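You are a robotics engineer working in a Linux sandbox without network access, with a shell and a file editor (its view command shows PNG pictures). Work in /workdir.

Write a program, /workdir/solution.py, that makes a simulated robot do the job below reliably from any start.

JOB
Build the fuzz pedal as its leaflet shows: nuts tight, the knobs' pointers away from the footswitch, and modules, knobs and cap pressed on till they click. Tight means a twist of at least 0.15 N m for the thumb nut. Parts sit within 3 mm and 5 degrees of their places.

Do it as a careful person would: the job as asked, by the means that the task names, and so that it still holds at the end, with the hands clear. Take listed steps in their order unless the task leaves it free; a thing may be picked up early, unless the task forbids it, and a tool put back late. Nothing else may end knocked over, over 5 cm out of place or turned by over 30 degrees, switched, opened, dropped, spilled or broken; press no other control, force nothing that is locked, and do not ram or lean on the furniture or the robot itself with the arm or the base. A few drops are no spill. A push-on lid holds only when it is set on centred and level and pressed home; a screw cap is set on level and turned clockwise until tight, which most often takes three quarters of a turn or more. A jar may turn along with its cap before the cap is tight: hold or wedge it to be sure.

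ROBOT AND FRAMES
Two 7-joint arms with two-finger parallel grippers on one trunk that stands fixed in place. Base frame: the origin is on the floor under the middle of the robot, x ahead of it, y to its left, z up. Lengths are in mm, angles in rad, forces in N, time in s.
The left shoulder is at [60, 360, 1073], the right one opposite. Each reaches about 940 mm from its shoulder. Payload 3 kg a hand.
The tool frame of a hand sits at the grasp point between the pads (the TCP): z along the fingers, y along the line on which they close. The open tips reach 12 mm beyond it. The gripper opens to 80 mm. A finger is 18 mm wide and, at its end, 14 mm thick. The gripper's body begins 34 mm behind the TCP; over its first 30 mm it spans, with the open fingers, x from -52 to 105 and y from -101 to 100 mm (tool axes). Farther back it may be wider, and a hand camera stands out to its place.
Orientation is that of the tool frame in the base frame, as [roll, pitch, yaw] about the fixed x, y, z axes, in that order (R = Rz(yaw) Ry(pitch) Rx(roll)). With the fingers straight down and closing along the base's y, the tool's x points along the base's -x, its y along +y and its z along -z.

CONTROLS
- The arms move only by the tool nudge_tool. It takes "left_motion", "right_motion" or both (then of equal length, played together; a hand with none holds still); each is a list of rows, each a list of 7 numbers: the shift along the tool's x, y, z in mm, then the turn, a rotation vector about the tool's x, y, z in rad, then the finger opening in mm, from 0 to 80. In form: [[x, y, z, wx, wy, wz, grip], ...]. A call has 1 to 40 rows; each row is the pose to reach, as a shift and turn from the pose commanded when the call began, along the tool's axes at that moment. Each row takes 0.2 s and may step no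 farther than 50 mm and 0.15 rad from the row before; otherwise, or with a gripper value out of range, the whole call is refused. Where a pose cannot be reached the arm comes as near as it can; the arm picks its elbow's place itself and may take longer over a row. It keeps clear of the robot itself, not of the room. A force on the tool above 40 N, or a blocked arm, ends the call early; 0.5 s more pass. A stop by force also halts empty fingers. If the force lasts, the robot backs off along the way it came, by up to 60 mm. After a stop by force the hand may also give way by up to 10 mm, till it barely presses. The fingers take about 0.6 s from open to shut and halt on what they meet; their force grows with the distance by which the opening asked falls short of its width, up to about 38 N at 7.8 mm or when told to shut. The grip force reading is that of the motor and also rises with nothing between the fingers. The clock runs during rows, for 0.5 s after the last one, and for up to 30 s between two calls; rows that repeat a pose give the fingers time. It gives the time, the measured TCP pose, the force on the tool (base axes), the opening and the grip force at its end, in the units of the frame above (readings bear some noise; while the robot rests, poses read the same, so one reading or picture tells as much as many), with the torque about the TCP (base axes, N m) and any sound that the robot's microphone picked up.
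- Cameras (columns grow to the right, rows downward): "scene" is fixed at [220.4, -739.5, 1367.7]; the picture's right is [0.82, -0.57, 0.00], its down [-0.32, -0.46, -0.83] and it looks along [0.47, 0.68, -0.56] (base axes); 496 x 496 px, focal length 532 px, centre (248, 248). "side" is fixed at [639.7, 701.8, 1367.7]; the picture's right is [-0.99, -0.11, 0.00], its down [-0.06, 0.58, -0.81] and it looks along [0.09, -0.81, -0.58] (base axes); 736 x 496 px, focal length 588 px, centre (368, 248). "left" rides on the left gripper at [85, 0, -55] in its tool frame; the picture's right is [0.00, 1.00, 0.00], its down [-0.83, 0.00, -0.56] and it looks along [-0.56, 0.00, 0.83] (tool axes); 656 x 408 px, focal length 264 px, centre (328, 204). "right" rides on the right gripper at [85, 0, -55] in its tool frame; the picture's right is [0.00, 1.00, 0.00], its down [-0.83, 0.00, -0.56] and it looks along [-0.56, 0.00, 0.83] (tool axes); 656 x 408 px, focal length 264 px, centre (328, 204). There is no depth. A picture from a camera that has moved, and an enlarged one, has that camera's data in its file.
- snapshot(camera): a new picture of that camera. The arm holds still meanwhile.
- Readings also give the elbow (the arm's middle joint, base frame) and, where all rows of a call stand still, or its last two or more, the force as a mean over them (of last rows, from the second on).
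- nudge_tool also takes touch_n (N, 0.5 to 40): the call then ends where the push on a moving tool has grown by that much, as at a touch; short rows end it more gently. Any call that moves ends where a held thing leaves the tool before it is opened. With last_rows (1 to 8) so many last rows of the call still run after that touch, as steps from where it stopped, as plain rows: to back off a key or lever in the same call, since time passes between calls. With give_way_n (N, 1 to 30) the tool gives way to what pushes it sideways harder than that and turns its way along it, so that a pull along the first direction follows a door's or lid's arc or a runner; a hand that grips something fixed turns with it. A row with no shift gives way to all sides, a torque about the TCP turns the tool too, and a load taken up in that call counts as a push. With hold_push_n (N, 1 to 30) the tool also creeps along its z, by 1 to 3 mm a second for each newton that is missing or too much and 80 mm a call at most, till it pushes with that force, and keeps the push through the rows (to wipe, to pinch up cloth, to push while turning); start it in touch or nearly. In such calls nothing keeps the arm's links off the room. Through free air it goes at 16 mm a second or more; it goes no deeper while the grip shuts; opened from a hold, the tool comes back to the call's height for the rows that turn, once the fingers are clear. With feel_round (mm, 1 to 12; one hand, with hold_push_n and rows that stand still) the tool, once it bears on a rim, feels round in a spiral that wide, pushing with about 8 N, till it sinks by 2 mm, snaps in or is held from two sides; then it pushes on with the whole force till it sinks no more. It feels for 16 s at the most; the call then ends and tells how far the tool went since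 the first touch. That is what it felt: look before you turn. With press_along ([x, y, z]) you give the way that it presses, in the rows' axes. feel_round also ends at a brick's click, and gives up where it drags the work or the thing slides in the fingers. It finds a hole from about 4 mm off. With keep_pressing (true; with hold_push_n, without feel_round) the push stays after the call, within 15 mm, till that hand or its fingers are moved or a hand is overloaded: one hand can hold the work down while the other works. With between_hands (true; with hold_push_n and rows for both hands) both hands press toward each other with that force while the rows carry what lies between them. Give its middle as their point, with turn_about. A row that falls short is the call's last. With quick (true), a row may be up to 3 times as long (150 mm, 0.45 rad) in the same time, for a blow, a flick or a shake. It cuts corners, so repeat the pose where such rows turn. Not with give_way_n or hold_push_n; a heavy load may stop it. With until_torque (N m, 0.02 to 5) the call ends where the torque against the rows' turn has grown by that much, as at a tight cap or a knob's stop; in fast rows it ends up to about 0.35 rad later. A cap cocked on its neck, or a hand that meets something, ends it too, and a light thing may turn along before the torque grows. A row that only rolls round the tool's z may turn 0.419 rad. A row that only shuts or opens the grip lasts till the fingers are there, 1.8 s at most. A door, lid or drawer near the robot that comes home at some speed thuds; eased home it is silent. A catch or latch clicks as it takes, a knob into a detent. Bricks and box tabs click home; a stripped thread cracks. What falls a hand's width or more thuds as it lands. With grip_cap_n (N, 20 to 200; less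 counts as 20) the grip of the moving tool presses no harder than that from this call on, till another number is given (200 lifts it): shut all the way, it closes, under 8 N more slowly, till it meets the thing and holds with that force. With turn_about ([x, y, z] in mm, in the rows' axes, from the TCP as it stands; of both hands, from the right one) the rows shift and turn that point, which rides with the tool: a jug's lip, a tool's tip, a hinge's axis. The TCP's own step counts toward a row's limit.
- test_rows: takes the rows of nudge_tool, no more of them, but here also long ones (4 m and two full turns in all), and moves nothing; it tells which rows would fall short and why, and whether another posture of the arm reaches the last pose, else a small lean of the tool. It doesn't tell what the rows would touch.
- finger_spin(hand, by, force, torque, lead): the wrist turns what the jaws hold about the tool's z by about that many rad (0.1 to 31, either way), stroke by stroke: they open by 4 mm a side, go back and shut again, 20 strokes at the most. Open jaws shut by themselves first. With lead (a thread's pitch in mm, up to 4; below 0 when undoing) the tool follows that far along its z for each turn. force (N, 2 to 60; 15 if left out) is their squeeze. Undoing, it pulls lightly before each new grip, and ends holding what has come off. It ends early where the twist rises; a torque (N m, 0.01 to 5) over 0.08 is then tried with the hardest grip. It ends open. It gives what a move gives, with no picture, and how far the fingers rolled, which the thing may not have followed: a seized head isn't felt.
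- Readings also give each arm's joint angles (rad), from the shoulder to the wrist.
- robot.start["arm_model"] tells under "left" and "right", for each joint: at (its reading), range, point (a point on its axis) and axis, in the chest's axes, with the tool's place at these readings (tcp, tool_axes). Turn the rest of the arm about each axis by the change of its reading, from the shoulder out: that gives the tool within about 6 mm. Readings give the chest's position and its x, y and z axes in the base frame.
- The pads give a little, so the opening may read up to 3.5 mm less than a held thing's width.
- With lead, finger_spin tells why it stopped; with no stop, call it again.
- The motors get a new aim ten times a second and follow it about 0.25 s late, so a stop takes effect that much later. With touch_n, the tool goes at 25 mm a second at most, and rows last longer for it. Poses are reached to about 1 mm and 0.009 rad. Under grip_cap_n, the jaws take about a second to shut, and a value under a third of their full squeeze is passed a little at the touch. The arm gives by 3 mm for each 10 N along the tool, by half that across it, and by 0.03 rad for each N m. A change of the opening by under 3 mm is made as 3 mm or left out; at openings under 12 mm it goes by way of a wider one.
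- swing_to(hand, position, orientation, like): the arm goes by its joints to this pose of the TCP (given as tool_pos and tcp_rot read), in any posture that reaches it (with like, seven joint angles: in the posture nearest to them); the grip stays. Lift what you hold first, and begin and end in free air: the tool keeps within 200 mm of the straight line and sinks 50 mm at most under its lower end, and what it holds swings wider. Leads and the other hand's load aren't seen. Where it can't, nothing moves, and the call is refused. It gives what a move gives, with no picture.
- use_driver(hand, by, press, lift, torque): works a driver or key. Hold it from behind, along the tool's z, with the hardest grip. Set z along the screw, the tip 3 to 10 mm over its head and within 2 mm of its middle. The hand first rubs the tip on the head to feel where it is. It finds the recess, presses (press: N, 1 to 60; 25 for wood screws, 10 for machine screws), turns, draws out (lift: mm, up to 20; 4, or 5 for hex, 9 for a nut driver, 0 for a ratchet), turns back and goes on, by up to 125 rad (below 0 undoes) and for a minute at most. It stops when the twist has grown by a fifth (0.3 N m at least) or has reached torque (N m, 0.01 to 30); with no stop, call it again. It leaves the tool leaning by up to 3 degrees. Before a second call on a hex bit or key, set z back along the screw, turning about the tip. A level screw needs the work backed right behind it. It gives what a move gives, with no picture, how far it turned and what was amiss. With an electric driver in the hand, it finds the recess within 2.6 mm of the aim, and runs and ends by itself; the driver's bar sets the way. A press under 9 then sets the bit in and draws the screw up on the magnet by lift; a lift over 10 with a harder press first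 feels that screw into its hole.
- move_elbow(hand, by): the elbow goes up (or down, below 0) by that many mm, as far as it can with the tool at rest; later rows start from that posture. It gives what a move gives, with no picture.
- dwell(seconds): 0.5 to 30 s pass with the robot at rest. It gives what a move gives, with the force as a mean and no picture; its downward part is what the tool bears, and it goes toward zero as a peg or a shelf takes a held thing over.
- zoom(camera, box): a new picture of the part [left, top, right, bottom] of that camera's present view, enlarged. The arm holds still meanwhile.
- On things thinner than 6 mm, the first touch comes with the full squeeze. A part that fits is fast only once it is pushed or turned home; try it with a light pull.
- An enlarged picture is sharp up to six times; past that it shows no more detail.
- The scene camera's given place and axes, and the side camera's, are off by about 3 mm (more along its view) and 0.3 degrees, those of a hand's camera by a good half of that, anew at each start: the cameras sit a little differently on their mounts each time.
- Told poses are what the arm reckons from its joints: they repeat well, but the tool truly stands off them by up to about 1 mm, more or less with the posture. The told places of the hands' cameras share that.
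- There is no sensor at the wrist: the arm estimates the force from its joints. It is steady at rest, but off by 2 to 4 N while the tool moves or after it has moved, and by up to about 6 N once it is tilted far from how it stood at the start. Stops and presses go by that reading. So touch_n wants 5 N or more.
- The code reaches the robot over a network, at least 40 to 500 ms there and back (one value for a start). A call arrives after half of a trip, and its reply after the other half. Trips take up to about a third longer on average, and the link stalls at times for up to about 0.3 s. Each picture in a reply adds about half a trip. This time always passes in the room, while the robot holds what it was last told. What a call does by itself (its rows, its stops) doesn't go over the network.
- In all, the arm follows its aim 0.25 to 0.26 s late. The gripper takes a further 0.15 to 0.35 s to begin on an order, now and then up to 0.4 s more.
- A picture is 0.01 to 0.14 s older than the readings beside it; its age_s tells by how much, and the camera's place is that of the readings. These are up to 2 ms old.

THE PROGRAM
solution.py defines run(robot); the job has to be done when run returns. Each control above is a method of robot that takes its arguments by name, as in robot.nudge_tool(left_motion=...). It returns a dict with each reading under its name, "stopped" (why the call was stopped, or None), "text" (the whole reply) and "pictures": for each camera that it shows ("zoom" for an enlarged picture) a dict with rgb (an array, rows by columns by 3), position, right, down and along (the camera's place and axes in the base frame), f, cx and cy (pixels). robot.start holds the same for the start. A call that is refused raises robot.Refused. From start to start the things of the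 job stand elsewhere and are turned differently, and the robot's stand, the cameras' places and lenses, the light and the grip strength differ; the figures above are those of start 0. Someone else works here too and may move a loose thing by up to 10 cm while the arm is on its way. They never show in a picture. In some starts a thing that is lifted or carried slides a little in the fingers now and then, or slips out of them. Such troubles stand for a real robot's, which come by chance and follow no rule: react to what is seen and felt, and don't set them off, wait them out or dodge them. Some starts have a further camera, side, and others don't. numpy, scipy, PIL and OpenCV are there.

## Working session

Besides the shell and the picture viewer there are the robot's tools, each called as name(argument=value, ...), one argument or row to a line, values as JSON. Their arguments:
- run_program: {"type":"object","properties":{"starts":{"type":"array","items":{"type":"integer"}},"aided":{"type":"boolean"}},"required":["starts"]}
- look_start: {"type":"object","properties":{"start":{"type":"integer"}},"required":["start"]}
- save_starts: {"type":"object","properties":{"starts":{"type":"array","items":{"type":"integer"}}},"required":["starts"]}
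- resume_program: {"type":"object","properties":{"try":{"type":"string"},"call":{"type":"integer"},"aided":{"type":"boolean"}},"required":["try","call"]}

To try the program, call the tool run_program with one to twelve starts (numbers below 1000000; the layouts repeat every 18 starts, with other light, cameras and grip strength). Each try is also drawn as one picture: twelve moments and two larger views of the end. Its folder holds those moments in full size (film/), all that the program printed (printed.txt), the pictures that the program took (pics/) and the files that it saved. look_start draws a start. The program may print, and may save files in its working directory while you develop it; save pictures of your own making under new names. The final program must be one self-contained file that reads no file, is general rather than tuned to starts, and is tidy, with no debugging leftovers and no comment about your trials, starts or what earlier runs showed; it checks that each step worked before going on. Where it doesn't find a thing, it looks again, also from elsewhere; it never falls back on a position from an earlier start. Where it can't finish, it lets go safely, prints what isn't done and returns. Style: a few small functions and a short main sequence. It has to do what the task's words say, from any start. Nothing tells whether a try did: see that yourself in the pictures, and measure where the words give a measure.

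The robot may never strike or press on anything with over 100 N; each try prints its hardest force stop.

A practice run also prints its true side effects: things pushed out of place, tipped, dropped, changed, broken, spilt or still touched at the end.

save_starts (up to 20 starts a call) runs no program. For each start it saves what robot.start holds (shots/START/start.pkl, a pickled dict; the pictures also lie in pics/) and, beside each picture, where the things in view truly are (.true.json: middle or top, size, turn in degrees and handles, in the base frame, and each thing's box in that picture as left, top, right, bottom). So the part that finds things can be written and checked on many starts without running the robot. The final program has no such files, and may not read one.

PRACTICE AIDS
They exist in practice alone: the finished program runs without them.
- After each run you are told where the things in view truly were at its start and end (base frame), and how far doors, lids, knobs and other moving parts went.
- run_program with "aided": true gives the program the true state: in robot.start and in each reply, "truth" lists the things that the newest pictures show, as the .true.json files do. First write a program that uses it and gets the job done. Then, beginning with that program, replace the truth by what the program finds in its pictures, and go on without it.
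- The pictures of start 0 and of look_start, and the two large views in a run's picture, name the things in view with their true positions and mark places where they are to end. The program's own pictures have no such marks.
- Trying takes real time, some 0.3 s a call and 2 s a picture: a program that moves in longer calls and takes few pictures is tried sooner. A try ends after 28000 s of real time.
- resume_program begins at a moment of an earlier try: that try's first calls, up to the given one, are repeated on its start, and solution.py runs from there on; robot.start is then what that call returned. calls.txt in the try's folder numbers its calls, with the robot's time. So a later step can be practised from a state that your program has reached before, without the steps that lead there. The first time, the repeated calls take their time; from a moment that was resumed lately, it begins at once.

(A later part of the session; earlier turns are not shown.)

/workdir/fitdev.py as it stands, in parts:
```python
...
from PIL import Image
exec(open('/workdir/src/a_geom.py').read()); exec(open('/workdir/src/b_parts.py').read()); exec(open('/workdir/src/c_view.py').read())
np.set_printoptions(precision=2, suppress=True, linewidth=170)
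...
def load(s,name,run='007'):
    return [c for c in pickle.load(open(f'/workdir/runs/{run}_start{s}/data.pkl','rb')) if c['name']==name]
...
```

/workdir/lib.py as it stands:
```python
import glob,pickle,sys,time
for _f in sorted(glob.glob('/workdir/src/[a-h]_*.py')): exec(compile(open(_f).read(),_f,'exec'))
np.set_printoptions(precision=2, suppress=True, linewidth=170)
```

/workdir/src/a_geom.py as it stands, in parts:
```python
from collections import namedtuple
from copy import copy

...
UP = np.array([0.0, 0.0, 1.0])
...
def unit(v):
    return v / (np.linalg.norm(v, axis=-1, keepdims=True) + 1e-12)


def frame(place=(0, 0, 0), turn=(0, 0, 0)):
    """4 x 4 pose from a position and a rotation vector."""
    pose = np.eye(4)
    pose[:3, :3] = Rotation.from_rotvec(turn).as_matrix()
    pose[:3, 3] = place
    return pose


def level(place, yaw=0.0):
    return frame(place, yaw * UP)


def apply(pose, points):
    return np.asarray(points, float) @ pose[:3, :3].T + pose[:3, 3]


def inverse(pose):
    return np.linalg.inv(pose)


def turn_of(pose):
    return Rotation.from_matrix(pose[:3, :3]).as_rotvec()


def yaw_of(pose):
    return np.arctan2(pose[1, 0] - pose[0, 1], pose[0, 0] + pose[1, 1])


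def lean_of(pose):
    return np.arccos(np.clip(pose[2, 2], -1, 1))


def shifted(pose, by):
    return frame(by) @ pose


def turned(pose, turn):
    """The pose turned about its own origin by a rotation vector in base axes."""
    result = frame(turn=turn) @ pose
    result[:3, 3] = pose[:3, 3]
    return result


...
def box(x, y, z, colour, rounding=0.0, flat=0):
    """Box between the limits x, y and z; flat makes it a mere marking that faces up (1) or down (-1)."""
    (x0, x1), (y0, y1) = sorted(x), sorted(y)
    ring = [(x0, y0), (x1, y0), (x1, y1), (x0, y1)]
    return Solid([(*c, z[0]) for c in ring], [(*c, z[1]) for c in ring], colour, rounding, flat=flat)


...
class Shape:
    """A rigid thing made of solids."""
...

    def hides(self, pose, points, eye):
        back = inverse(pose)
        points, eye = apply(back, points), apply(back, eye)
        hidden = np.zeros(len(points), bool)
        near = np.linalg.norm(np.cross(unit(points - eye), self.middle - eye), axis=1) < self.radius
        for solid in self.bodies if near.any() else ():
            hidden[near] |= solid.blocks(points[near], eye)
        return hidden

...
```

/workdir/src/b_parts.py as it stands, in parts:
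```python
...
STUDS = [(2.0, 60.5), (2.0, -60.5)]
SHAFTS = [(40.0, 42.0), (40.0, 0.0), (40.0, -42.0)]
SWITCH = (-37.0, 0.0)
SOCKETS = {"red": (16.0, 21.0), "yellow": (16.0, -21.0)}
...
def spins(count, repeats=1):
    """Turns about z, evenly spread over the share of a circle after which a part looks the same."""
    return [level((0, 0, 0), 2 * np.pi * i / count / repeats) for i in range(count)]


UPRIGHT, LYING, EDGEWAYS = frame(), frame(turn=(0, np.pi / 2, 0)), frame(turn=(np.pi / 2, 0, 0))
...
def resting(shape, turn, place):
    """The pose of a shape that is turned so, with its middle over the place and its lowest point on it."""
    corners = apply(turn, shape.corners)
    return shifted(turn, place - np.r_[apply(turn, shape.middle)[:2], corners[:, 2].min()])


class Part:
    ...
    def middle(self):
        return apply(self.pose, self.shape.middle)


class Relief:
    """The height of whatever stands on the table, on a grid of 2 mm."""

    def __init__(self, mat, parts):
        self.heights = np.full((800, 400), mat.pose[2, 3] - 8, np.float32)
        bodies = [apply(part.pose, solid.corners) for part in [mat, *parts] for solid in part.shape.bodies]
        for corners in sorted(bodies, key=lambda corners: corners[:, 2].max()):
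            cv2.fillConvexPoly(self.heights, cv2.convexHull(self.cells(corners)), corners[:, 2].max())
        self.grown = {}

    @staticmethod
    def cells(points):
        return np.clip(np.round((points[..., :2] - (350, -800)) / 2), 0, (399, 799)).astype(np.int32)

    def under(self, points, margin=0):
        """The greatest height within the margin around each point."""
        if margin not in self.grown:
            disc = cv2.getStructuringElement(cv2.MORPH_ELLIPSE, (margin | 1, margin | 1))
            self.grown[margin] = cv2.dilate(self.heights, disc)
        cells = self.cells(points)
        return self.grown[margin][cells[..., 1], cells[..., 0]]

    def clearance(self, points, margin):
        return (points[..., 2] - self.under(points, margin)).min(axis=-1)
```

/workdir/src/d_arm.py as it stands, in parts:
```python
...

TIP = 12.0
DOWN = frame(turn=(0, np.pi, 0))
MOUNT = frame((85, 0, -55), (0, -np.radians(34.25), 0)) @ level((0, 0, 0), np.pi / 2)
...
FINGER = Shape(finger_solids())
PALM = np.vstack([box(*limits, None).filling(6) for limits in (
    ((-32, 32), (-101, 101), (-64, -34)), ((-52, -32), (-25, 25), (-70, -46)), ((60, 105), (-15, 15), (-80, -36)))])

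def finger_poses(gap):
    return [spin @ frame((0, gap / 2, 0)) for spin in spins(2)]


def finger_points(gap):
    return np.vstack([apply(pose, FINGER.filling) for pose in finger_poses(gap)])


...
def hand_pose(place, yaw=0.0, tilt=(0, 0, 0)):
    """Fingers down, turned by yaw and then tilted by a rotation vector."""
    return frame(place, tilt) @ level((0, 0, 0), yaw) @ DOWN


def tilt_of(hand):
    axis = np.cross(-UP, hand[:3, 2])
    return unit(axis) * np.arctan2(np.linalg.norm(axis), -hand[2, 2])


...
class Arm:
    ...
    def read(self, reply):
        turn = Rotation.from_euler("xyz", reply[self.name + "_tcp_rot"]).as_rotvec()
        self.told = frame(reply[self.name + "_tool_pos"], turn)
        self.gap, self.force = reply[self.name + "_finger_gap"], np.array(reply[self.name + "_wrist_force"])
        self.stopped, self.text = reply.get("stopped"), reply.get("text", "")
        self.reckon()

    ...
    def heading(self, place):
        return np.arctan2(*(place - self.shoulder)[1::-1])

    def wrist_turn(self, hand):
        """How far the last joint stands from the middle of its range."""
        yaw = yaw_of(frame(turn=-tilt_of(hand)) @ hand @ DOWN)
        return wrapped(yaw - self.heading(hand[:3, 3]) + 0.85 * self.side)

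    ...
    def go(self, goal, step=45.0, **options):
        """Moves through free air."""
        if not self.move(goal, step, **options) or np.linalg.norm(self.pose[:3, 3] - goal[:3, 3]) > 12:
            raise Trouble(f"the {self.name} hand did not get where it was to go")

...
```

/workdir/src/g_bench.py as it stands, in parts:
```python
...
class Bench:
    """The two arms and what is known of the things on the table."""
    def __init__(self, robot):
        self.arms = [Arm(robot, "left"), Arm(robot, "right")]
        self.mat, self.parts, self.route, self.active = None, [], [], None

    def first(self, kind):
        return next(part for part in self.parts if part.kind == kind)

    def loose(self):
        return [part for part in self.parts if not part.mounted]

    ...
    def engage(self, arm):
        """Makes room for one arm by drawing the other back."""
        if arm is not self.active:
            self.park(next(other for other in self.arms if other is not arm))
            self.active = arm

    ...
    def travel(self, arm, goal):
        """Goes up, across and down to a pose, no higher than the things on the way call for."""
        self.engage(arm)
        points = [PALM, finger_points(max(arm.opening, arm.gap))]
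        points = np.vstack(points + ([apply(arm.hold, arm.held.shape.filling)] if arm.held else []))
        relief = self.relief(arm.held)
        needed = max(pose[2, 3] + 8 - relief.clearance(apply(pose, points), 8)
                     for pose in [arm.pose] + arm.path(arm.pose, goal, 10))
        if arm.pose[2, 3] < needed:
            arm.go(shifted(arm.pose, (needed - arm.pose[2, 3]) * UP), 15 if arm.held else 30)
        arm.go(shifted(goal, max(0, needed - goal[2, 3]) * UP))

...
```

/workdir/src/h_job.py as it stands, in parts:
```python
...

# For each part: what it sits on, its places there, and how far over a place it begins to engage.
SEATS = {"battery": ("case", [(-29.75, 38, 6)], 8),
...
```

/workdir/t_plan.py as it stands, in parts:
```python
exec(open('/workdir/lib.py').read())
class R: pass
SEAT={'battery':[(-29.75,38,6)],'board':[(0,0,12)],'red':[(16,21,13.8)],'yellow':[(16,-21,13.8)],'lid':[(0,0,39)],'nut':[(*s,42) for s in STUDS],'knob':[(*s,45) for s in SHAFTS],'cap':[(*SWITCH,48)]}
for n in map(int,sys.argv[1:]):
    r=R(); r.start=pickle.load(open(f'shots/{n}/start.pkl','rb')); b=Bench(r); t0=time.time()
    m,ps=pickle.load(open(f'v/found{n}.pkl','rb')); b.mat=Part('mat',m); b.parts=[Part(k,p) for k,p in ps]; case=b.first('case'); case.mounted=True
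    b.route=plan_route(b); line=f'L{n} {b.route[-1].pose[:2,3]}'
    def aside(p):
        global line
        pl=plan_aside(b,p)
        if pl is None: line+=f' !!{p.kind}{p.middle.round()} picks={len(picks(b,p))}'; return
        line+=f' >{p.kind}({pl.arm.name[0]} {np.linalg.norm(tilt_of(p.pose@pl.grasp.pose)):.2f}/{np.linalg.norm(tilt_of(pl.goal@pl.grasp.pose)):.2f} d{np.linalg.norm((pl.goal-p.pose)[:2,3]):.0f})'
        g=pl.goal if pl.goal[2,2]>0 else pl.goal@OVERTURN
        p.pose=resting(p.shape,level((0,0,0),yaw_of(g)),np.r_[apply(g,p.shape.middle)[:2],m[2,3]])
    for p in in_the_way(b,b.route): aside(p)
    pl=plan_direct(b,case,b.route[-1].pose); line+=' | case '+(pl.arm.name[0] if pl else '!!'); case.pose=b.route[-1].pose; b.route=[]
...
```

```bash
cd /workdir; python - <<'E'
s=open('src/d_arm.py').read()
a=s.index('PALM = np.vstack'); b=s.index('def finger_poses')
s=s[:a]+'''PALM = Shape([box((-32, 32), (-101, 101), (-64, -34), None), box((-52, -32), (-25, 25), (-70, -46), None),
              box((60, 105), (-15, 15), (-80, -36), None)])


'''+s[b:]
open('src/d_arm.py','w').write(s)
s=open('src/a_geom.py').read()
s=s.replace('''    def hides(self, pose, points, eye):''','''    def nears(self, points, margin):
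        """Whether any of the points lies within a margin of the shape."""
        return any((points @ solid.normals.T < solid.reach + margin).all(axis=1).any() for solid in self.bodies)

    def hides(self, pose, points, eye):''')
open('src/a_geom.py','w').write(s)
s=open('src/b_parts.py').read()
s=s.replace('''    """The height of whatever stands on the table, on a grid of 2 mm."""

    def __init__(self, mat, parts):
        self.heights = np.full((800, 400), mat.pose[2, 3] - 8, np.float32)
''','''    """The height of whatever stands on the table, on a grid of 2 mm, with a slope for the leaflet behind the mat."""

    def __init__(self, mat, parts):
        behind = np.arange(350, 1150, 2) - mat.pose[0, 3] - 230
        self.heights = np.tile(mat.pose[2, 3] - 8 + 2 * behind.clip(0), (800, 1)).astype(np.float32)
''')
s+='''
    def settle(self, part):
        """The pose of a resting part, with the small error in its seen height taken out."""
        gap = self.clearance(apply(part.pose, part.shape.filling), 0)
        return shifted(part.pose, -np.clip(gap, -2.5, 2.5) * UP)
'''
open('src/b_parts.py','w').write(s)
s=open('src/g_bench.py').read()
s=s.replace("points = [PALM, finger","points = [PALM.filling, finger")
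open('src/g_bench.py','w').write(s)
E
cat > src/f_plan.py <<'E'


# ---------------------------------------------------------------- planning

Grasp = namedtuple("Grasp", "pose width cost direct")
Plan = namedtuple("Plan", "cost arm grasp goal")

# Where a part is taken: a point of it; the directions of closing, each with the width there and the tilt of
# the hand for which there is room in the pedal; and how far the fingertips may pass the point.
MODULE_GRIP = ((0, 0, 9.5), [(90, 16, 0), (0, 12.1, -1)], (1.5, 0, -1.5))
GRIPS = {"case": ((-58.4, 0, 33), [(0, 3.2, 0.3)], (6,)),
         "battery": ((-1, 0, 13), [(90, 26.4, 0)], (2,)),
         "board": ((*SWITCH, 15), [(90, 18, 0.15), (0, 18, -1)], (2,)),
         "red": MODULE_GRIP, "yellow": MODULE_GRIP,
         "lid": ((2, 0, 14), [(0, 10, 0.3), (90, 40, 0.3)], (7, 4)),
         "nut": ((0, 0, 8.5), [(angle, 24.2, 0) for angle in range(0, 180, 30)], (4, 1)),
         "knob": ((0, 0, 8.25), [(angle, 18.8, 0) for angle in range(0, 180, 15)], (4, 0.5)),
         "cap": ((0, 0, 6.6), [(angle, 24.1, 0) for angle in range(0, 180, 15)], (3, -0.5))}
TILTS = (0, 0.15, -0.15, 0.3, -0.3, 0.42, -0.42, 0.55, -0.55)
STEEPEST = 0.85
# The poses in which a part looks the same, and the lean from which it rights itself when let go.
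OVERTURN = frame((0, 0, 19), (0, np.pi, 0))
MODULE_TWINS = spins(2) + [spin @ OVERTURN for spin in spins(2)]
TWINS = {"red": MODULE_TWINS, "yellow": MODULE_TWINS, "nut": spins(12), "cap": spins(12)}
SAFE_LEAN = {"red": 0.31, "yellow": 0.31, "knob": 0.45}


def grasps(part):
    """Poses of the hand on a part, in the part's frame."""
    point, closings, bites = GRIPS[part.kind]
    for (angle, width, most), half in product(closings, spins(2)):
        square = hand_pose(point, np.radians(angle - 90)) @ half
        quarter = min(np.arange(4) * np.pi / 2, key=lambda turn: (part.pose @ square @ frame(turn=(0, turn, 0)))[2, 2])
        for tilt, (rank, bite) in product(TILTS, enumerate(bites)):
            pose = square @ frame(turn=(0, quarter + tilt, 0)) @ frame((0, 0, bite - TIP))
            if not PALM.nears(apply(inverse(pose), part.shape.corners), 3):
                yield Grasp(pose, width, 0.2 * rank + 0.5 * abs(tilt) + 0.1 * (width > 30), abs(tilt) <= most)


def has_room(hand, gap, relief):
    return (relief.clearance(apply(hand, finger_points(gap)), 2) > 0.9
            and relief.clearance(apply(hand, PALM.filling), 6) > 3)


def picks(bench, part, relief, direct=False):
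    """The ways to take a part up from where it lies."""
    pose = relief.settle(part)
    for grasp, arm in product([grasp for grasp in grasps(part) if grasp.direct or not direct], bench.arms):
        hand = pose @ grasp.pose
        effort = arm.effort(hand)
        if effort < 1.2 and has_room(hand, grasp.width + 8, relief):
            turn = np.linalg.norm(turn_of(inverse(arm.pose) @ hand))
            change = 0.1 * min(turn, 1) if arm is bench.active else 0.15
            tight = not has_room(hand, grasp.width + 18, relief)
            yield Plan(effort + grasp.cost + change + 0.3 * tight, arm, grasp, None)


def plan_direct(bench, part, seat):
    """The best way to bring a part to a pose with a single grasp, if there is one."""
    found, relief = [], bench.relief(part)
    for plan, twin in product(picks(bench, part, relief, True), TWINS.get(part.kind, [UPRIGHT])):
        hand = seat @ twin @ plan.grasp.pose
        effort = plan.arm.effort(hand)
        if effort < 0.8 and relief.clearance(apply(hand, PALM.filling), 6) > 2:
            swing = abs(plan.arm.wrist_turn(hand) - plan.arm.wrist_turn(part.pose @ plan.grasp.pose))
            found.append(plan._replace(cost=plan.cost + effort + 0.03 * swing, goal=seat @ twin))
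    return min(found, key=lambda plan: plan.cost, default=None)


def free_spots(bench, part, arm, relief):
    """Places on the bare mat with room for a part and the fingers round it, the handiest first."""
    grid = np.stack(np.meshgrid(np.arange(-150, 151, 15), np.arange(-345, 346, 15), 0), axis=-1).reshape(-1, 3)
    spots = apply(bench.mat.pose, grid)
    spots = spots[relief.under(spots, int(min(part.shape.radius + 16, 40))) < spots[:, 2] + 1]
    stretch = np.linalg.norm((spots - arm.shoulder)[:, :2], axis=1)
    return spots[np.argsort(np.linalg.norm(spots - part.middle, axis=1) + 3 * (stretch - 700).clip(0))]


def set_downs(part, plan, twin, spot):
    """Poses of a part over a spot, as nearly upright as the hand can put it."""
    grasp = twin @ plan.grasp.pose
    steep = np.linalg.norm(tilt_of(grasp)) > 0.65
    for yaw in plan.arm.heading(spot) + np.pi + np.arange(1 if steep else 12) * np.pi / 6:
        pose = level((0, 0, 0), yaw - yaw_of(frame(turn=-tilt_of(grasp)) @ grasp @ DOWN))
        tilt = tilt_of(pose @ grasp)
        yield resting(part.shape, turned(pose, unit(tilt) * min(0, STEEPEST - np.linalg.norm(tilt))), spot) @ twin


def righted(part, pose, ground):
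    """Where a part comes to stand that is let go nearly upright."""
    pose = max((pose @ twin for twin in TWINS.get(part.kind, [UPRIGHT])), key=lambda pose: pose[2, 2])
    return resting(part.shape, level((0, 0, 0), yaw_of(pose)), np.r_[apply(pose, part.shape.middle)[:2], ground])


def plan_aside(bench, part):
    """The best way to stand a part upright on a free spot from where it is easy to take, if there is one."""
    relief, options = bench.relief(part, also=bench.route), []
    for plan, twin in product(picks(bench, part, bench.relief(part)), MODULE_TWINS[::2] if part.kind in SOCKETS else [UPRIGHT]):
        grasp = twin @ plan.grasp.pose
        lean = np.linalg.norm(tilt_of(grasp)) - STEEPEST
        if lean < SAFE_LEAN.get(part.kind, 0) and (lean < -0.2 or grasp[2, 0] > 0):
            options.append((plan.cost + 3 * max(0, lean), plan, twin))
    for count in (30, 200):
        for _, plan, twin in sorted(options, key=lambda option: option[0])[:12]:
            arm, turn = plan.arm, plan.arm.wrist_turn(part.pose @ plan.grasp.pose)
            for spot in free_spots(bench, part, arm, relief)[:count]:
                goals = [goal for goal in set_downs(part, plan, twin, spot) if arm.effort(goal @ plan.grasp.pose) < 1.2]
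                for goal in sorted(goals, key=lambda goal: abs(arm.wrist_turn(goal @ plan.grasp.pose) - turn)):
                    stood = Part(part.kind, righted(part, goal, spot[2]))
                    if (np.abs(relief.under(apply(goal, part.shape.filling), 6) - spot[2]).max() < 1
                            and has_room(goal @ plan.grasp.pose, plan.grasp.width + 8, relief)
                            and any(pick.cost < 0.4 for pick in picks(bench, stood, relief, True))):
                        return plan._replace(goal=goal)
    return None


def route_to(case, goal):
    """Copies of the case along its way to a goal."""
    turn = turn_of(inverse(case.pose) @ goal)
    return [Part("case", shifted(case.pose @ frame(turn=share * turn), share * (goal - case.pose)[:3, 3]))
            for share in np.linspace(0, 1, 6)]


def in_the_way(bench, route, things):
    swept = Relief(bench.mat, route)
    return [thing for thing in things if
            swept.under(apply(thing.pose, thing.shape.filling), 10).max() > bench.mat.pose[2, 3] + 20]


def plan_route(bench):
    """The way of the case to where both hands reach all of it from above, with the least to clear."""
    case = bench.first("case")
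    routes = [route_to(case, level((x, y, case.pose[2, 3]))) for x in (690, 675) for y in (0, 12, -12, 24, -24)]
    return min(routes, key=lambda route: sum(part.shape.radius + 20 for part in in_the_way(bench, route, bench.loose())))
E
sed -i 's/^from copy import copy/from copy import copy\nfrom itertools import product/' src/a_geom.py
python - <<'E'
s=open('/workdir/t_plan.py').read()
s=s.replace("picks={len(picks(b,p))}","picks={len(list(picks(b,p,b.relief(p))))} lean {np.degrees(lean_of(p.pose)):.0f}")
s=s.replace("""        g=pl.goal if pl.goal[2,2]>0 else pl.goal@OVERTURN
        p.pose=resting(p.shape,level((0,0,0),yaw_of(g)),np.r_[apply(g,p.shape.middle)[:2],m[2,3]])""","        p.pose=righted(p,pl.goal,m[2,3])")
s=s.replace("in_the_way(b,b.route)","in_the_way(b,b.route,b.loose())")
open('/workdir/t_plan.py','w').write(s)
E
export OMP_NUM_THREADS=1 OPENBLAS_NUM_THREADS=1; (python t_plan.py 0 1 2 3 4 5 6 7 8 > o1.txt 2>&1 &  python t_plan.py 9 10 11 12 13 14 15 16 17 > o2.txt 2>&1; wait); cat o1.txt o2.txt
```

```text
L0 [690.  24.] >yellow(r 0.42/0.85 d40) >cap(l 0.00/0.00 d142) | case r !!board[882. 208. 773.] picks=0 lean 6 !!!board !!red[639. 117. 753.] picks=0 lean 90 !!!red lid:1.0 1s
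L1 [690.   0.] | case r board:0.7 >red(l 0.43/0.85 d17) !!yellow[ 700. -180.  756.] picks=31 lean 90 !!!yellow lid:0.7 1s
L2 [690.   0.] >nut(l 0.00/0.00 d154) | case r >red(l 0.42/0.85 d9) !!yellow[751. 203. 755.] picks=0 lean 90 !!!yellow 1s
L3 [690.   0.] >nut(l 0.00/0.00 d156) >cap(l 0.00/0.00 d87) | case l >red(l 0.43/0.85 d15) >yellow(l 0.42/0.85 d18) 1s
L4 [690.  24.] >red(r 0.42/0.85 d22) >cap(l 0.00/0.00 d63) | case l !!board[892. 324. 774.] picks=0 lean 9 !!!board >yellow(r 0.42/0.85 d19) >knob(r 0.15/0.15 d31) 1s
L5 [690.  24.] >yellow(r 0.42/0.85 d61) >nut(l 0.00/0.00 d115) | case r >red(l 0.42/0.85 d15) 1s
L6 [690.   0.] !!red[666. -46. 753.] picks=18 lean 90 >knob(l 0.00/0.00 d19) | case r !!red[666. -46. 753.] picks=0 lean 90 !!!red >yellow(l 0.42/0.85 d8) >nut(l 0.16/0.15 d105) 1s
L7 [690.   0.] >lid(l 0.01/0.00 d115) >yellow(l 0.42/0.85 d127) >cap(l 0.00/0.00 d123) >knob(r 0.00/0.00 d104) | case l !!board[905. 343. 756.] picks=0 lean 1 !!!board >red(l 0.42/0.85 d124) >knob(r 0.15/0.15 d15) >knob(r 0.55/0.55 d174) 4s
L8 [690.  12.] >red(r 0.42/0.85 d125) >yellow(l 0.42/0.85 d119) >cap(l 0.00/0.00 d156) | case l >nut(l 0.15/0.15 d96) 1s
L9 [690.   0.] >cap(l 0.42/0.42 d146) | case r >red(l 0.42/0.85 d153) !!yellow[ 634. -107.  754.] picks=22 lean 90 !!!yellow >knob(r 0.42/0.85 d39) >cap(l 0.30/0.30 d15) 1s
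L10 [690.  12.] !!knob[855.  -6. 755.] picks=0 lean 0 | case r >red(r 0.42/0.85 d7) >yellow(r 0.42/0.85 d15) >knob(r 0.55/0.55 d177) 1s
L11 [690.  24.] >red(r 0.42/0.85 d100) | case l !!yellow[744. 267. 760.] picks=11 lean 96 !!!yellow 1s
L12 [690.  24.] >red(l 0.42/0.85 d72) | case r !!board[838. 177. 781.] picks=0 lean 0 !!!board >yellow(l 0.42/0.85 d18) >nut(l 0.42/0.42 d158) 1s
L13 [690.   0.] | case r !!red[606.  16. 753.] picks=0 lean 90 !!!red !!yellow[615. -92. 753.] picks=0 lean 90 !!!yellow 1s
L14 [690.  24.] >nut(l 0.00/0.00 d33) | case l >board(l 0.08/0.00 d48) !!red[604.  60. 758.] picks=0 lean 90 !!!red >yellow(l 0.42/0.85 d3) >knob(r 0.15/0.15 d20) 1s
L15 [690.   0.] >lid(r 0.09/0.00 d120) >nut(r 0.01/0.00 d268) >nut(r 0.00/0.00 d60) >knob(r 0.00/0.00 d58) | case l >red(l 0.50/0.85 d17) !!yellow[860. 249. 755.] picks=0 lean 90 !!!yellow 2s
L16 [690.   0.] | case r >red(l 0.42/0.85 d7) !!yellow[851.  93. 752.] picks=8 lean 90 !!!yellow 1s
L17 [690.   0.] >cap(l 0.00/0.00 d87) | case l >board(l 0.29/0.30 d113) >red(l 0.42/0.85 d5) >yellow(r 0.42/0.85 d63) lid:0.8 1s
```

```bash
cd /workdir; python - <<'E'
s=open('/workdir/t_plan.py').read()
s=s.replace("        if pl is None: line+=f' !!","        if pl is None and os.environ.get('WHY'): why(b,p)\n        if pl is None: line+=f' !!")
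s=s.replace("class R: pass","""class R: pass
import os
def why(b,p):
    rel=b.relief(p); pose=rel.settle(p); print('WHY',p.kind,p.middle,'axis',p.pose[:3,2],'x',p.pose[:3,0],'settle',(pose-p.pose)[2,3]); rows=[]
    for g in grasps(p):
        h=pose@g.pose; t=tilt_of(h)
        if g.pose[2,2]>0.99: continue
        rows.append((g.width,*t[:2],min(a.effort(h) for a in b.arms),rel.clearance(apply(h,finger_points(g.width+8)),2),rel.clearance(apply(h,PALM.filling),6)))
    rows=np.array(rows); n=np.linalg.norm(rows[:,1:3],axis=1); rows=rows[(n<.7)&((n>.35)|(p.kind not in SOCKETS))]
    print(np.unique(rows.round(2),axis=0)[:24])
""")
open('/workdir/t_plan.py','w').write(s)
E
WHY=1 python t_plan.py 0 2 4 | cut -c1-200
```

```text
  File "/workdir/t_plan.py", line 33
    elif pl.cost>.6: line+=f' {kind}:{pl.cost:.1f}'
IndentationError: unexpected indent
```

```bash
cd /workdir; cat > t_plan.py <<'E'
exec(open('/workdir/lib.py').read())
import os
class R: pass
def why(b,p):
    rel=b.relief(p); pose=rel.settle(p); print('WHY',p.kind,p.middle,'axis',p.pose[:3,2],'x',p.pose[:3,0],'settle',(pose-p.pose)[2,3]); rows=[]
    for g in grasps(p):
        h=pose@g.pose; t=tilt_of(h)
        rows.append((g.width,*t[:2],min(a.effort(h) for a in b.arms),rel.clearance(apply(h,finger_points(g.width+8)),2),rel.clearance(apply(h,PALM.filling),6)))
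    rows=np.array(rows); n=np.linalg.norm(rows[:,1:3],axis=1); rows=rows[(n<.7)&((n>.35)|(p.kind not in SOCKETS))]
    print(np.unique(rows.round(1),axis=0)[:24])
SEAT={'battery':[(-29.75,38,6)],'board':[(0,0,12)],'red':[(16,21,13.8)],'yellow':[(16,-21,13.8)],'lid':[(0,0,39)],'nut':[(*s,42) for s in STUDS],'knob':[(*s,45) for s in SHAFTS],'cap':[(*SWITCH,48)]}
for n in map(int,sys.argv[1:]):
    r=R(); r.start=pickle.load(open(f'shots/{n}/start.pkl','rb')); b=Bench(r); t0=time.time()
    m,ps=pickle.load(open(f'v/found{n}.pkl','rb')); b.mat=Part('mat',m); b.parts=[Part(k,p) for k,p in ps]; case=b.first('case'); case.mounted=True
    b.route=plan_route(b); line=f'L{n} {b.route[-1].pose[:2,3]}'
    def aside(p):
        global line
        pl=plan_aside(b,p)
        if pl is None:
            if os.environ.get('WHY'): why(b,p)
            line+=f' !!{p.kind}{p.middle.round()} picks={len(list(picks(b,p,b.relief(p))))} lean {np.degrees(lean_of(p.pose)):.0f}'; return
        line+=f' >{p.kind}({pl.arm.name[0]} {np.linalg.norm(tilt_of(p.pose@pl.grasp.pose)):.2f}/{np.linalg.norm(tilt_of(pl.goal@pl.grasp.pose)):.2f} d{np.linalg.norm((pl.goal-p.pose)[:2,3]):.0f})'
        p.pose=righted(p,pl.goal,m[2,3])
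    for p in in_the_way(b,b.route,b.loose()): aside(p)
    pl=plan_direct(b,case,b.route[-1].pose); line+=' | case '+(pl.arm.name[0] if pl else '!!'); case.pose=b.route[-1].pose; b.route=[]
    for kind,seats in SEAT.items():
        for s in seats:
            p=[q for q in b.loose() if q.kind==kind][0]; seat=case.pose@level(s); pl=plan_direct(b,p,seat)
            if pl is None: aside(p); pl=plan_direct(b,p,seat)
            if pl is None: line+=f' !!!{kind}'
            elif pl.cost>.6: line+=f' {kind}:{pl.cost:.1f}'
            p.pose=seat; p.mounted=True
    print(line,f'{time.time()-t0:.0f}s',flush=True)
E
WHY=1 python t_plan.py 0 2 4 | cut -c1-200
```

```text
WHY board [881.86 208.49 773.09] axis [0.01 0.1  1.  ] x [-0.49 -0.87  0.09] settle 0.16863396769997507
[[ 18.   -0.6   0.3   inf   8.4 -31. ]
 [ 18.   -0.5   0.2   inf   9.2 -20.5]
 [ 18.   -0.4   0.2   inf  10.3 -10.7]
 [ 18.   -0.2  -0.3   inf  10.2  31. ]
 [ 18.   -0.2  -0.3   inf  10.2  46.1]
 [ 18.   -0.2  -0.1   inf  11.4  48. ]
 [ 18.   -0.2  -0.1   inf  11.4  52.4]
 [ 18.   -0.2   0.1   inf  11.5  -0.1]
 [ 18.   -0.1   0.    inf  12.6  25.3]
 [ 18.   -0.1   0.    inf  12.6  56.8]
 [ 18.   -0.1   0.    inf  12.8  13.7]
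 [ 18.    0.   -0.1   inf  12.5  22.5]
 [ 18.   -0.    0.1   inf  11.4   1.4]
 [ 18.   -0.    0.1   inf  11.4  39.8]
 [ 18.    0.1   0.3   inf  10.1 -23.3]
 [ 18.    0.1   0.3   inf  10.1  25.9]
 [ 18.    0.2  -0.1   inf  11.2  34.4]
 [ 18.    0.3  -0.2   inf  10.2  43.1]]
WHY red [638.79 116.64 752.87] axis [ 0.99  0.17 -0.  ] x [-0.  0. -1.] settle -0.03246312977148591
[[ 16.   -0.1   0.4   0.4 -39.4 -23.8]
 [ 16.   -0.1   0.4   0.4 -38.  -22.4]
 [ 16.   -0.1   0.4   0.4 -36.6 -21. ]
 [ 16.   -0.1   0.5   0.6 -40.3 -30.2]
 [ 16.   -0.1   0.5   0.6 -39.1 -28.9]
 [ 16.   -0.1   0.5   0.6 -37.8 -27.6]
 [ 16.    0.1  -0.5   0.5 -40.3  -1.6]
 [ 16.    0.1  -0.5   0.5 -39.   -0.4]
 [ 16.    0.1  -0.5   0.5 -37.7   0.9]
 [ 16.    0.1  -0.5   0.6 -40.3  -1.6]
 [ 16.    0.1  -0.5   0.6 -39.   -0.4]
 [ 16.    0.1  -0.5   0.6 -37.7   0.9]
 [ 16.    0.1  -0.4   0.4 -39.3  -5.3]
 [ 16.    0.1  -0.4   0.4 -38.   -3.9]
 [ 16.    0.1  -0.4   0.4 -36.6  -2.6]]
L0 [690.  24.] >yellow(r 0.42/0.85 d40) >cap(l 0.00/0.00 d142) | case r !!board[882. 208. 773.] picks=0 lean 6 !!!board !!red[639. 117. 753.] picks=0 lean 90 !!!red lid:1.0 1s
WHY yellow [751.06 202.72 754.97] axis [-0.94  0.33  0.  ] x [-0.    0.01 -1.  ] settle -0.7460381690437998
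[[16.  -0.2 -0.5  0.5 -7.9 -8.9]
 [16.  -0.2 -0.5  0.5 -6.6 -7.6]
 [16.  -0.2 -0.5  0.5 -5.3 -6.3]
 [16.  -0.2 -0.5  0.6 -7.9 26.9]
 [16.  -0.2 -0.5  0.6 -6.6 28.1]
 [16.  -0.2 -0.5  0.6 -5.3 29.4]
 [16.  -0.1 -0.4  0.4 -6.9  6. ]
 [16.  -0.1 -0.4  0.4 -5.5  7.4]
 [16.  -0.1 -0.4  0.4 -4.1  8.7]
 [16.  -0.1 -0.4  0.5 -6.9 33.2]
 [16.  -0.1 -0.4  0.5 -5.5 34.6]
 [16.  -0.1 -0.4  0.5 -4.1 36. ]
 [16.   0.1  0.4  inf -6.9  5.4]
 [16.   0.1  0.4  inf -6.9 25.8]
 [16.   0.1  0.4  inf -5.5  6.7]
 [16.   0.1  0.4  inf -5.5 27.1]
 [16.   0.1  0.4  inf -4.2  8.1]
 [16.   0.1  0.4  inf -4.2 28.5]
 [16.   0.2  0.5  inf -7.9 -9.5]
 [16.   0.2  0.5  inf -7.9 19. ]
 [16.   0.2  0.5  inf -6.6 -8.3]
 [16.   0.2  0.5  inf -6.6 20.2]
 [16.   0.2  0.5  inf -5.3 -7. ]
 [16.   0.2  0.5  inf -5.3 21.5]]
L2 [690.   0.] >nut(l 0.00/0.00 d154) | case r >red(l 0.42/0.85 d9) !!yellow[751. 203. 755.] picks=0 lean 90 !!!yellow 1s
WHY board [891.85 323.91 773.69] axis [ 0.16 -0.01  0.99] x [-0.19 -0.98  0.02] settle 2.5
[[ 18.   -0.5   0.3   inf   8.8 -27.4]
 [ 18.   -0.4   0.2   inf   9.7 -25.1]
 [ 18.   -0.3   0.2   inf  10.6 -19.6]
 [ 18.   -0.1   0.2   inf  11.9 -13.4]
 [ 18.   -0.   -0.1   inf  15.9  49.2]
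 [ 18.   -0.   -0.1   inf  15.9  50.7]
 [ 18.   -0.    0.    inf  17.1  21.9]
 [ 18.   -0.    0.    inf  17.1  57.1]
 [ 18.    0.    0.2   inf  13.2  -8.1]
 [ 18.    0.    0.2   inf  15.7  -6.3]
 [ 18.    0.    0.2   inf  15.7  57.9]
 [ 18.    0.    0.3   inf  14.4 -27.3]
 [ 18.    0.    0.3   inf  14.4  52.6]
 [ 18.    0.1   0.5   inf  13.3 -48.7]
 [ 18.    0.1   0.5   inf  13.3  46.3]
 [ 18.    0.2   0.1   inf  12.3   0.3]
 [ 18.    0.3   0.1   inf  11.    3.7]
 [ 18.    0.4   0.1   inf  10.1   9.5]]
L4 [690.  24.] >red(r 0.42/0.85 d22) >cap(l 0.00/0.00 d63) | case l !!board[892. 324. 774.] picks=0 lean 9 !!!board >yellow(r 0.42/0.85 d19) >knob(r 0.15/0.15 d31) 1s
```

```bash
cd /workdir; cat > src/f_plan.py <<'E'


# ---------------------------------------------------------------- planning

Grasp = namedtuple("Grasp", "pose width cost direct")
Plan = namedtuple("Plan", "cost arm grasp goal")


def grips(point, angles, width, bites, most=-1):
    """Ways to close on a point of a part, at angles to its x axis or (None) along its z axis.

    The fingertips pass the point by one of the bites; most is the tilt for which the pedal leaves room."""
    hands = [frame(point, (np.pi / 2, 0, 0)) if angle is None else hand_pose(point, np.radians(angle - 90))
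             for angle in angles]
    return [(hand @ half, width, bites, most) for hand in hands for half in spins(2)]


ALL_ROUND = range(0, 180, 15)
MODULE_GRIPS = [grip for angle, width, most in ((90, 16, 0), (0, 12.1, -1), (None, 19, -1))
                for grip in grips((0, 0, 9.5), [angle], width, (1.5, 0, -1.5), most)]
GRIPS = {"case": grips((-58.4, 0, 33), [0], 3.2, (6,), 0.3),
         "battery": grips((-1, 0, 13), [90], 26.4, (2,), 0) + grips((0, 0, 13), [0], 48, (5,)),
         "board": grips((*SWITCH, 15), [90], 18, (2,), 0.15) + grips((*SWITCH, 32), ALL_ROUND[::2], 12, (5,))
         + [grip for shaft in SHAFTS for grip in grips((*shaft, 29), ALL_ROUND[::2], 7.7, (7,))],
         "red": MODULE_GRIPS, "yellow": MODULE_GRIPS,
         "lid": grips((2, 0, 14), [0], 10, (7, 4), 0.3) + grips((2, 0, 14), [90], 40, (7, 4), 0.3),
         "nut": grips((0, 0, 8.5), ALL_ROUND[::2], 24.2, (4, 1), 0),
         "knob": grips((0, 0, 8.25), ALL_ROUND, 18.8, (4, 0.5, -2), 0) + grips((0, 0, 8.25), [None], 16.5, (3, 0)),
         "cap": grips((0, 0, 6.6), ALL_ROUND, 24.1, (3, -0.5), 0)}
TILTS = (0, 0.15, -0.15, 0.3, -0.3, 0.42, -0.42, 0.55, -0.55)
STEEPEST = 0.85
# The poses in which a part looks the same, and the lean from which it rights itself when let go.
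MODULE_TWINS = spins(2) + [spin @ frame((0, 0, 19), (0, np.pi, 0)) for spin in spins(2)]
TWINS = {"red": MODULE_TWINS, "yellow": MODULE_TWINS, "nut": spins(12), "cap": spins(12)}
SAFE_LEAN = {"red": 0.31, "yellow": 0.31, "knob": 0.45}


def grasps(part, direct):
    """Poses of the hand on a part, in the part's frame."""
    for square, width, bites, most in GRIPS[part.kind]:
        quarter = min(np.arange(4) * np.pi / 2, key=lambda turn: (part.pose @ square @ frame(turn=(0, turn, 0)))[2, 2])
        for tilt, (rank, bite) in product(TILTS, enumerate(bites)):
            fits = abs(tilt) <= most
            if fits or not direct:
                pose = square @ frame(turn=(0, quarter + tilt, 0)) @ frame((0, 0, bite - TIP))
                if not PALM.nears(apply(inverse(pose), part.shape.corners), 3):
                    yield Grasp(pose, width, 0.15 * rank + 0.5 * abs(tilt) + 0.1 * (width > 30 or most < 0), fits)


def has_room(hand, gap, relief):
    return (relief.clearance(apply(hand, finger_points(gap)), 2) > 0.9
            and relief.clearance(apply(hand, PALM.filling), 6) > 3)


def picks(bench, part, relief, direct=False):
    """The ways to take a part up from where it lies."""
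    pose = relief.settle(part)
    for grasp, arm in product(grasps(part, direct), bench.arms):
        hand = pose @ grasp.pose
        effort = arm.effort(hand)
        if effort < 1.2 and has_room(hand, grasp.width + PLAY, relief):
            turn = np.linalg.norm(turn_of(inverse(arm.pose) @ hand))
            change = 0.1 * min(turn, 1) if arm is bench.active else 0.15
            tight = not has_room(hand, grasp.width + 16, relief)
            yield Plan(effort + grasp.cost + change + 0.3 * tight, arm, grasp, None)


def plan_direct(bench, part, seat):
    """The best way to bring a part to a pose with a single grasp, if there is one."""
    found, relief = [], bench.relief(part)
    for plan, twin in product(picks(bench, part, relief, True), TWINS.get(part.kind, [UPRIGHT])):
        hand = seat @ twin @ plan.grasp.pose
        effort = plan.arm.effort(hand)
        if effort < 0.8 and relief.clearance(apply(hand, PALM.filling), 6) > 2:
            swing = abs(plan.arm.wrist_turn(hand) - plan.arm.wrist_turn(part.pose @ plan.grasp.pose))
            found.append(plan._replace(cost=plan.cost + effort + 0.03 * swing, goal=seat @ twin))
    return min(found, key=lambda plan: plan.cost, default=None)


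def stand_ups(bench, part, relief):
    """The picks after which a part can be stood upright, each with the part's upright turn as its goal."""
    for plan, twin in product(picks(bench, part, relief), MODULE_TWINS[::2] if part.kind in SOCKETS else [UPRIGHT]):
        grasp = twin @ plan.grasp.pose
        lean = np.linalg.norm(tilt_of(grasp)) - STEEPEST
        if lean < SAFE_LEAN.get(part.kind, 0) and (lean < -0.2 or grasp[2, 0] > 0):
            yield plan._replace(cost=plan.cost + 3 * max(0, lean), goal=twin)


def is_ready(bench, part, relief):
    """Whether a part can be taken just as it has to be held over the pedal."""
    return any(plan.cost < 0.6 and (plan.grasp.pose[2, 2] < -0.9 or part.kind in SOCKETS and plan.grasp.pose[2, 2] > 0.9)
               for plan in picks(bench, part, relief, True))


def free_spots(bench, part, arm, relief):
    """Places on the bare mat with room for a part and the fingers round it, the handiest first."""
    grid = np.stack(np.meshgrid(np.arange(-150, 151, 15), np.arange(-345, 346, 15), 0), axis=-1).reshape(-1, 3)
    spots = apply(bench.mat.pose, grid)
    spots = spots[relief.under(spots, int(min(part.shape.radius + 16, 40))) < spots[:, 2] + 1]
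    stretch = np.linalg.norm((spots - arm.shoulder)[:, :2], axis=1)
    return spots[np.argsort(np.linalg.norm(spots - part.middle, axis=1) + 3 * (stretch - 700).clip(0))]


def let_down(shape, pose, grasp):
    """A part as near to a resting pose as the hand can put it."""
    tilt, ground = tilt_of(pose @ grasp), apply(pose, shape.corners)[:, 2].min()
    leaning = turned(pose, unit(tilt) * min(0, STEEPEST - np.linalg.norm(tilt)))
    return resting(shape, leaning, np.r_[apply(pose, shape.middle)[:2], ground])


def find_room(bench, part, plan, relief, count, suits):
    """The plan with a free spot for its goal, where the part lies so that it suits, if there is such a spot."""
    arm, grasp = plan.arm, plan.grasp.pose
    tilt, turn = tilt_of(plan.goal @ grasp), arm.wrist_turn(part.pose @ grasp)
    yaws = np.pi - yaw_of(frame(turn=-tilt) @ plan.goal @ grasp @ DOWN) + np.arange(12) * np.pi / 6
    for spot in free_spots(bench, part, arm, relief)[:count]:
        goals = [resting(part.shape, level((0, 0, 0), arm.heading(spot) + yaw) @ plan.goal, spot)
                 for yaw in yaws[:1 if np.linalg.norm(tilt) > 0.65 else 12]]
        for goal in sorted(goals, key=lambda goal: abs(arm.wrist_turn(goal @ grasp) - turn)):
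            hand = let_down(part.shape, goal, grasp) @ grasp
            if (arm.effort(hand) < 1.2 and np.abs(relief.under(apply(goal, part.shape.filling), 6) - spot[2]).max() < 1
                    and has_room(hand, plan.grasp.width + PLAY, relief) and suits(bench, Part(part.kind, goal), relief)):
                return plan._replace(goal=goal)
    return None


def plan_aside(bench, part):
    """The best way to put a part on a free spot: ready to be mounted or, failing that, ready to be stood up."""
    now, later = bench.relief(part), bench.relief(part, also=bench.reserved)
    shifts = (plan._replace(goal=part.pose) for plan in picks(bench, part, now))
    for plans, suits in ((stand_ups(bench, part, now), is_ready), (shifts, lambda *state: any(stand_ups(*state)))):
        plans = sorted(plans, key=lambda plan: plan.cost)[:12]
        for count, plan in product((25, 150), plans):
            if found := find_room(bench, part, plan, later, count, suits):
                return found
    return None


def finished_pedal(pose):
    return [Part("case", pose)] + [Part(kind, pose @ level(place)) for kind, seat in SEATS.items() for place in seat.places]


def route_to(case, goal):
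    """Copies of the case along its way to a goal."""
    turn = turn_of(inverse(case.pose) @ goal)
    return [Part("case", shifted(case.pose @ frame(turn=share * turn), share * (goal - case.pose)[:3, 3]))
            for share in np.linspace(0.1, 1, 7)]


def in_the_way(bench, route):
    swept = Relief(bench.mat, route)
    return [part for part in bench.loose()
            if swept.under(apply(part.pose, part.shape.filling), 8).max() > bench.mat.pose[2, 3] + 20]


def plan_route(bench):
    """The way of the case to where both hands reach all of it from above, with the least to clear."""
    case = bench.first("case")
    routes = [route_to(case, level((x, y, case.pose[2, 3]))) for x in (690, 675) for y in (0, 12, -12, 24, -24)]
    return min(routes, key=lambda route: sum(part.shape.radius + 20 for part in in_the_way(bench, route)))


def to_clear(bench, route):
    """The parts in the way of the case, and those that the pedal would hem in at its end."""
    pedal, parts = finished_pedal(route[-1].pose), in_the_way(bench, route)
    for part in bench.loose():
        if part not in parts and np.linalg.norm(part.middle - pedal[0].middle) < 200:
            relief = Relief(bench.mat, pedal + [other for other in bench.loose() if other is not part])
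            if not any(plan.cost < 1.1 for plan in stand_ups(bench, part, relief)):
                parts.append(part)
    return parts
E
python - <<'E'
s=open('/workdir/src/b_parts.py').read()
s=s.replace('''KIT = [''','''# For each part, in the leaflet's order: what it sits on, its places in the pedal, and how far
# over a place it begins to engage.
Seat = namedtuple("Seat", "owner places entry")
SEATS = {"battery": Seat("case", [(-29.75, 38, 6)], 8),
         "board": Seat("case", [(0, 0, 12)], 7),
         "red": Seat("board", [(*SOCKETS["red"], 13.8)], 5),
         "yellow": Seat("board", [(*SOCKETS["yellow"], 13.8)], 5),
         "lid": Seat("case", [(0, 0, 39)], 17),
         "nut": Seat("case", [(*stud, 42) for stud in STUDS], 14),
         "knob": Seat("board", [(*shaft, 45) for shaft in SHAFTS], 11),
         "cap": Seat("board", [(*SWITCH, 48)], 8)}
KIT = [''')
open('/workdir/src/b_parts.py','w').write(s)
s=open('/workdir/src/d_arm.py').read()
s=s.replace("TIP = 12.0\n","TIP, PLAY = 12.0, 6.0\n")
open('/workdir/src/d_arm.py','w').write(s)
s=open('/workdir/src/h_job.py').read()
a=s.index('# For each part'); b=s.index('AROUND')
s=s[:a]+s[b:]
open('/workdir/src/h_job.py','w').write(s)
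s=open('/workdir/src/g_bench.py').read()
s=s.replace("self.route","self.reserved").replace("width + 8","width + PLAY")
open('/workdir/src/g_bench.py','w').write(s)
s=open('/workdir/t_plan.py').read()
a=s.index("SEAT={"); 
s=s[:a]+'''for n in map(int,sys.argv[1:]):
    r=R(); r.start=pickle.load(open(f'shots/{n%18}/start.pkl','rb')); b=Bench(r); t0=time.time()
    m,ps=pickle.load(open(f'v/found{n%18}.pkl','rb')); b.mat=Part('mat',m); b.parts=[Part(k,p) for k,p in ps]; case=b.first('case'); case.mounted=True
    if n>=18:
        rng=np.random.default_rng(n)
        for p in rng.choice(b.loose(),5,replace=False):
            rel=b.relief(p)
            for _ in range(50):
                q=turned(shifted(p.pose,np.r_[rng.uniform(-70,70,2),0]),rng.uniform(-1,1)*UP); h=rel.under(apply(q,p.shape.filling),6)
                if np.abs(h-m[2,3]).max()<1 and (lean_of(q)<.03 or p.kind in SOCKETS): p.pose=resting(p.shape,q,np.r_[apply(q,p.shape.middle)[:2],m[2,3]]); break
    route=plan_route(b); b.reserved=route+finished_pedal(route[-1].pose); line=f'L{n} {route[-1].pose[:2,3]}'
    def aside(p):
        global line
        t=time.time(); pl=plan_aside(b,p); t=time.time()-t
        if pl is None:
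            if os.environ.get('WHY'): why(b,p)
            line+=f' !!{p.kind}{p.middle.round()} picks={len(list(picks(b,p,b.relief(p))))} lean {np.degrees(lean_of(p.pose)):.0f}'; return
        line+=f' >{p.kind}({pl.arm.name[0]} {np.linalg.norm(tilt_of(p.pose@pl.grasp.pose)):.2f} d{np.linalg.norm((pl.goal-p.pose)[:2,3]):.0f}'+(' SHIFT' if abs(pl.goal[2,2])<.9 else '')+(f' {t:.0f}s' if t>2 else '')+')'
        p.pose=pl.goal; return True
    for p in to_clear(b,route): aside(p)
    pl=plan_direct(b,case,route[-1].pose); line+=' | case '+(pl.arm.name[0] if pl else '!!'); case.pose=route[-1].pose; b.reserved=finished_pedal(case.pose)
    for kind,seat_ in SEATS.items():
        for s in seat_.places:
            p=[q for q in b.loose() if q.kind==kind][0]; seat=case.pose@level(s); pl=plan_direct(b,p,seat)
            for _ in range(2):
                if pl is None and aside(p): pl=plan_direct(b,p,seat)
            if pl is None: line+=f' !!!{kind}'
            elif pl.cost>.8: line+=f' {kind}:{pl.cost:.1f}'
            p.pose=seat; p.mounted=True
    print(line,f'{time.time()-t0:.0f}s',flush=True)
'''
open('/workdir/t_plan.py','w').write(s)
E
export OMP_NUM_THREADS=1 OPENBLAS_NUM_THREADS=1; (python t_plan.py 0 1 2 3 4 5 6 7 8 > o1.txt 2>&1 &  python t_plan.py 9 10 11 12 13 14 15 16 17 > o2.txt 2>&1; wait); cat o1.txt o2.txt
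```

```text
L0 [690.   0.] >yellow(r 0.42 d39) >cap(l 0.00 d82) >red(l 0.42 d5) | case r >board(l 0.08 d143) lid:1.0 2s
L1 [690.   0.] >yellow(r 0.01 d8 SHIFT) | case r >red(l 0.43 d16) >yellow(r 0.41 d34) 2s
L2 [690.   0.] >nut(l 0.00 d154) >red(l 0.42 d8) | case r >yellow(l 0.01 d21 SHIFT) >yellow(l 0.42 d9) 2s
L3 [690.   0.] >nut(l 0.00 d156) >cap(l 0.00 d87) >red(l 0.43 d12) | case l >yellow(l 0.42 d16) 2s
L4 [690.  24.] >red(r 0.42 d31) >cap(l 0.00 d63) >yellow(r 0.42 d16) | case l >board(l 0.14 d132) knob:0.8 2s
L5 [690.  24.] >yellow(r 0.42 d62) >nut(l 0.00 d115) | case r >red(l 0.42 d12) 1s
L6 [690.   0.] >red(r 0.00 d71 SHIFT) >knob(l 0.00 d20) >yellow(r 0.42 d248) | case r >red(r 0.42 d6) >nut(l 0.16 d105) 2s
L7 [690.   0.] >lid(l 0.01 d115) >yellow(l 0.42 d124) >cap(l 0.00 d123) >knob(r 0.00 d118) !!knob[867. -28. 756.] picks=0 lean 0 | case l >board(l 0.13 d157) >red(l 0.42 d121) >knob(r 0.55 d174) 4s
L8 [690.  12.] >red(r 0.42 d126) >yellow(l 0.42 d123) >cap(l 0.00 d175) | case l >nut(l 0.15 d96) 2s
L9 [690.   0.] >cap(l 0.42 d148) >red(l 0.42 d147 SHIFT) >yellow(r 0.00 d4 SHIFT) | case r >red(l 0.42 d40) >yellow(r 0.42 d12) >knob(r 0.42 d38) 2s
L10 [690.  12.] !!knob[855.  -6. 755.] picks=0 lean 0 >red(r 0.42 d6) >yellow(r 0.00 d6 SHIFT) | case r >yellow(r 0.42 d9) >knob(r 0.55 d177) 2s
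L11 [690.  12.] >red(r 0.42 d113) | case l >yellow(l 0.08 d34 SHIFT) >yellow(l 0.46 d9) >cap(r 0.30 d19) 2s
L12 [690.  24.] >red(l 0.42 d70) >yellow(l 0.42 d14) !!nut[862.  56. 755.] picks=0 lean 0 | case r >board(l 0.00 d104) >nut(l 0.42 d158) 2s
L13 [690.   0.] >red(l 0.42 d84) >yellow(l 0.42 d216) | case r 2s
L14 [690.  12.] >red(r 0.42 d180) >yellow(l 0.42 d4) | case l >board(l 0.08 d48) >knob(r 0.15 d20) 3s
L15 [690.  24.] >lid(r 0.09 d120) >nut(r 0.01 d110) >nut(r 0.00 d105) | case l >red(l 0.37 d18) >yellow(l 0.15 d107 SHIFT) >yellow(l 0.43 d9) >knob(r 0.15 d13) 3s
L16 [690.   0.] >red(l 0.42 d6) !!yellow[851.  93. 752.] picks=0 lean 90 | case r >yellow(l 0.30 d130 SHIFT) >yellow(l 0.42 d40) 2s
L17 [690.   0.] >cap(l 0.00 d87) >yellow(r 0.42 d62) | case l >board(l 0.03 d111) >red(l 0.42 d3) lid:0.8 2s
```

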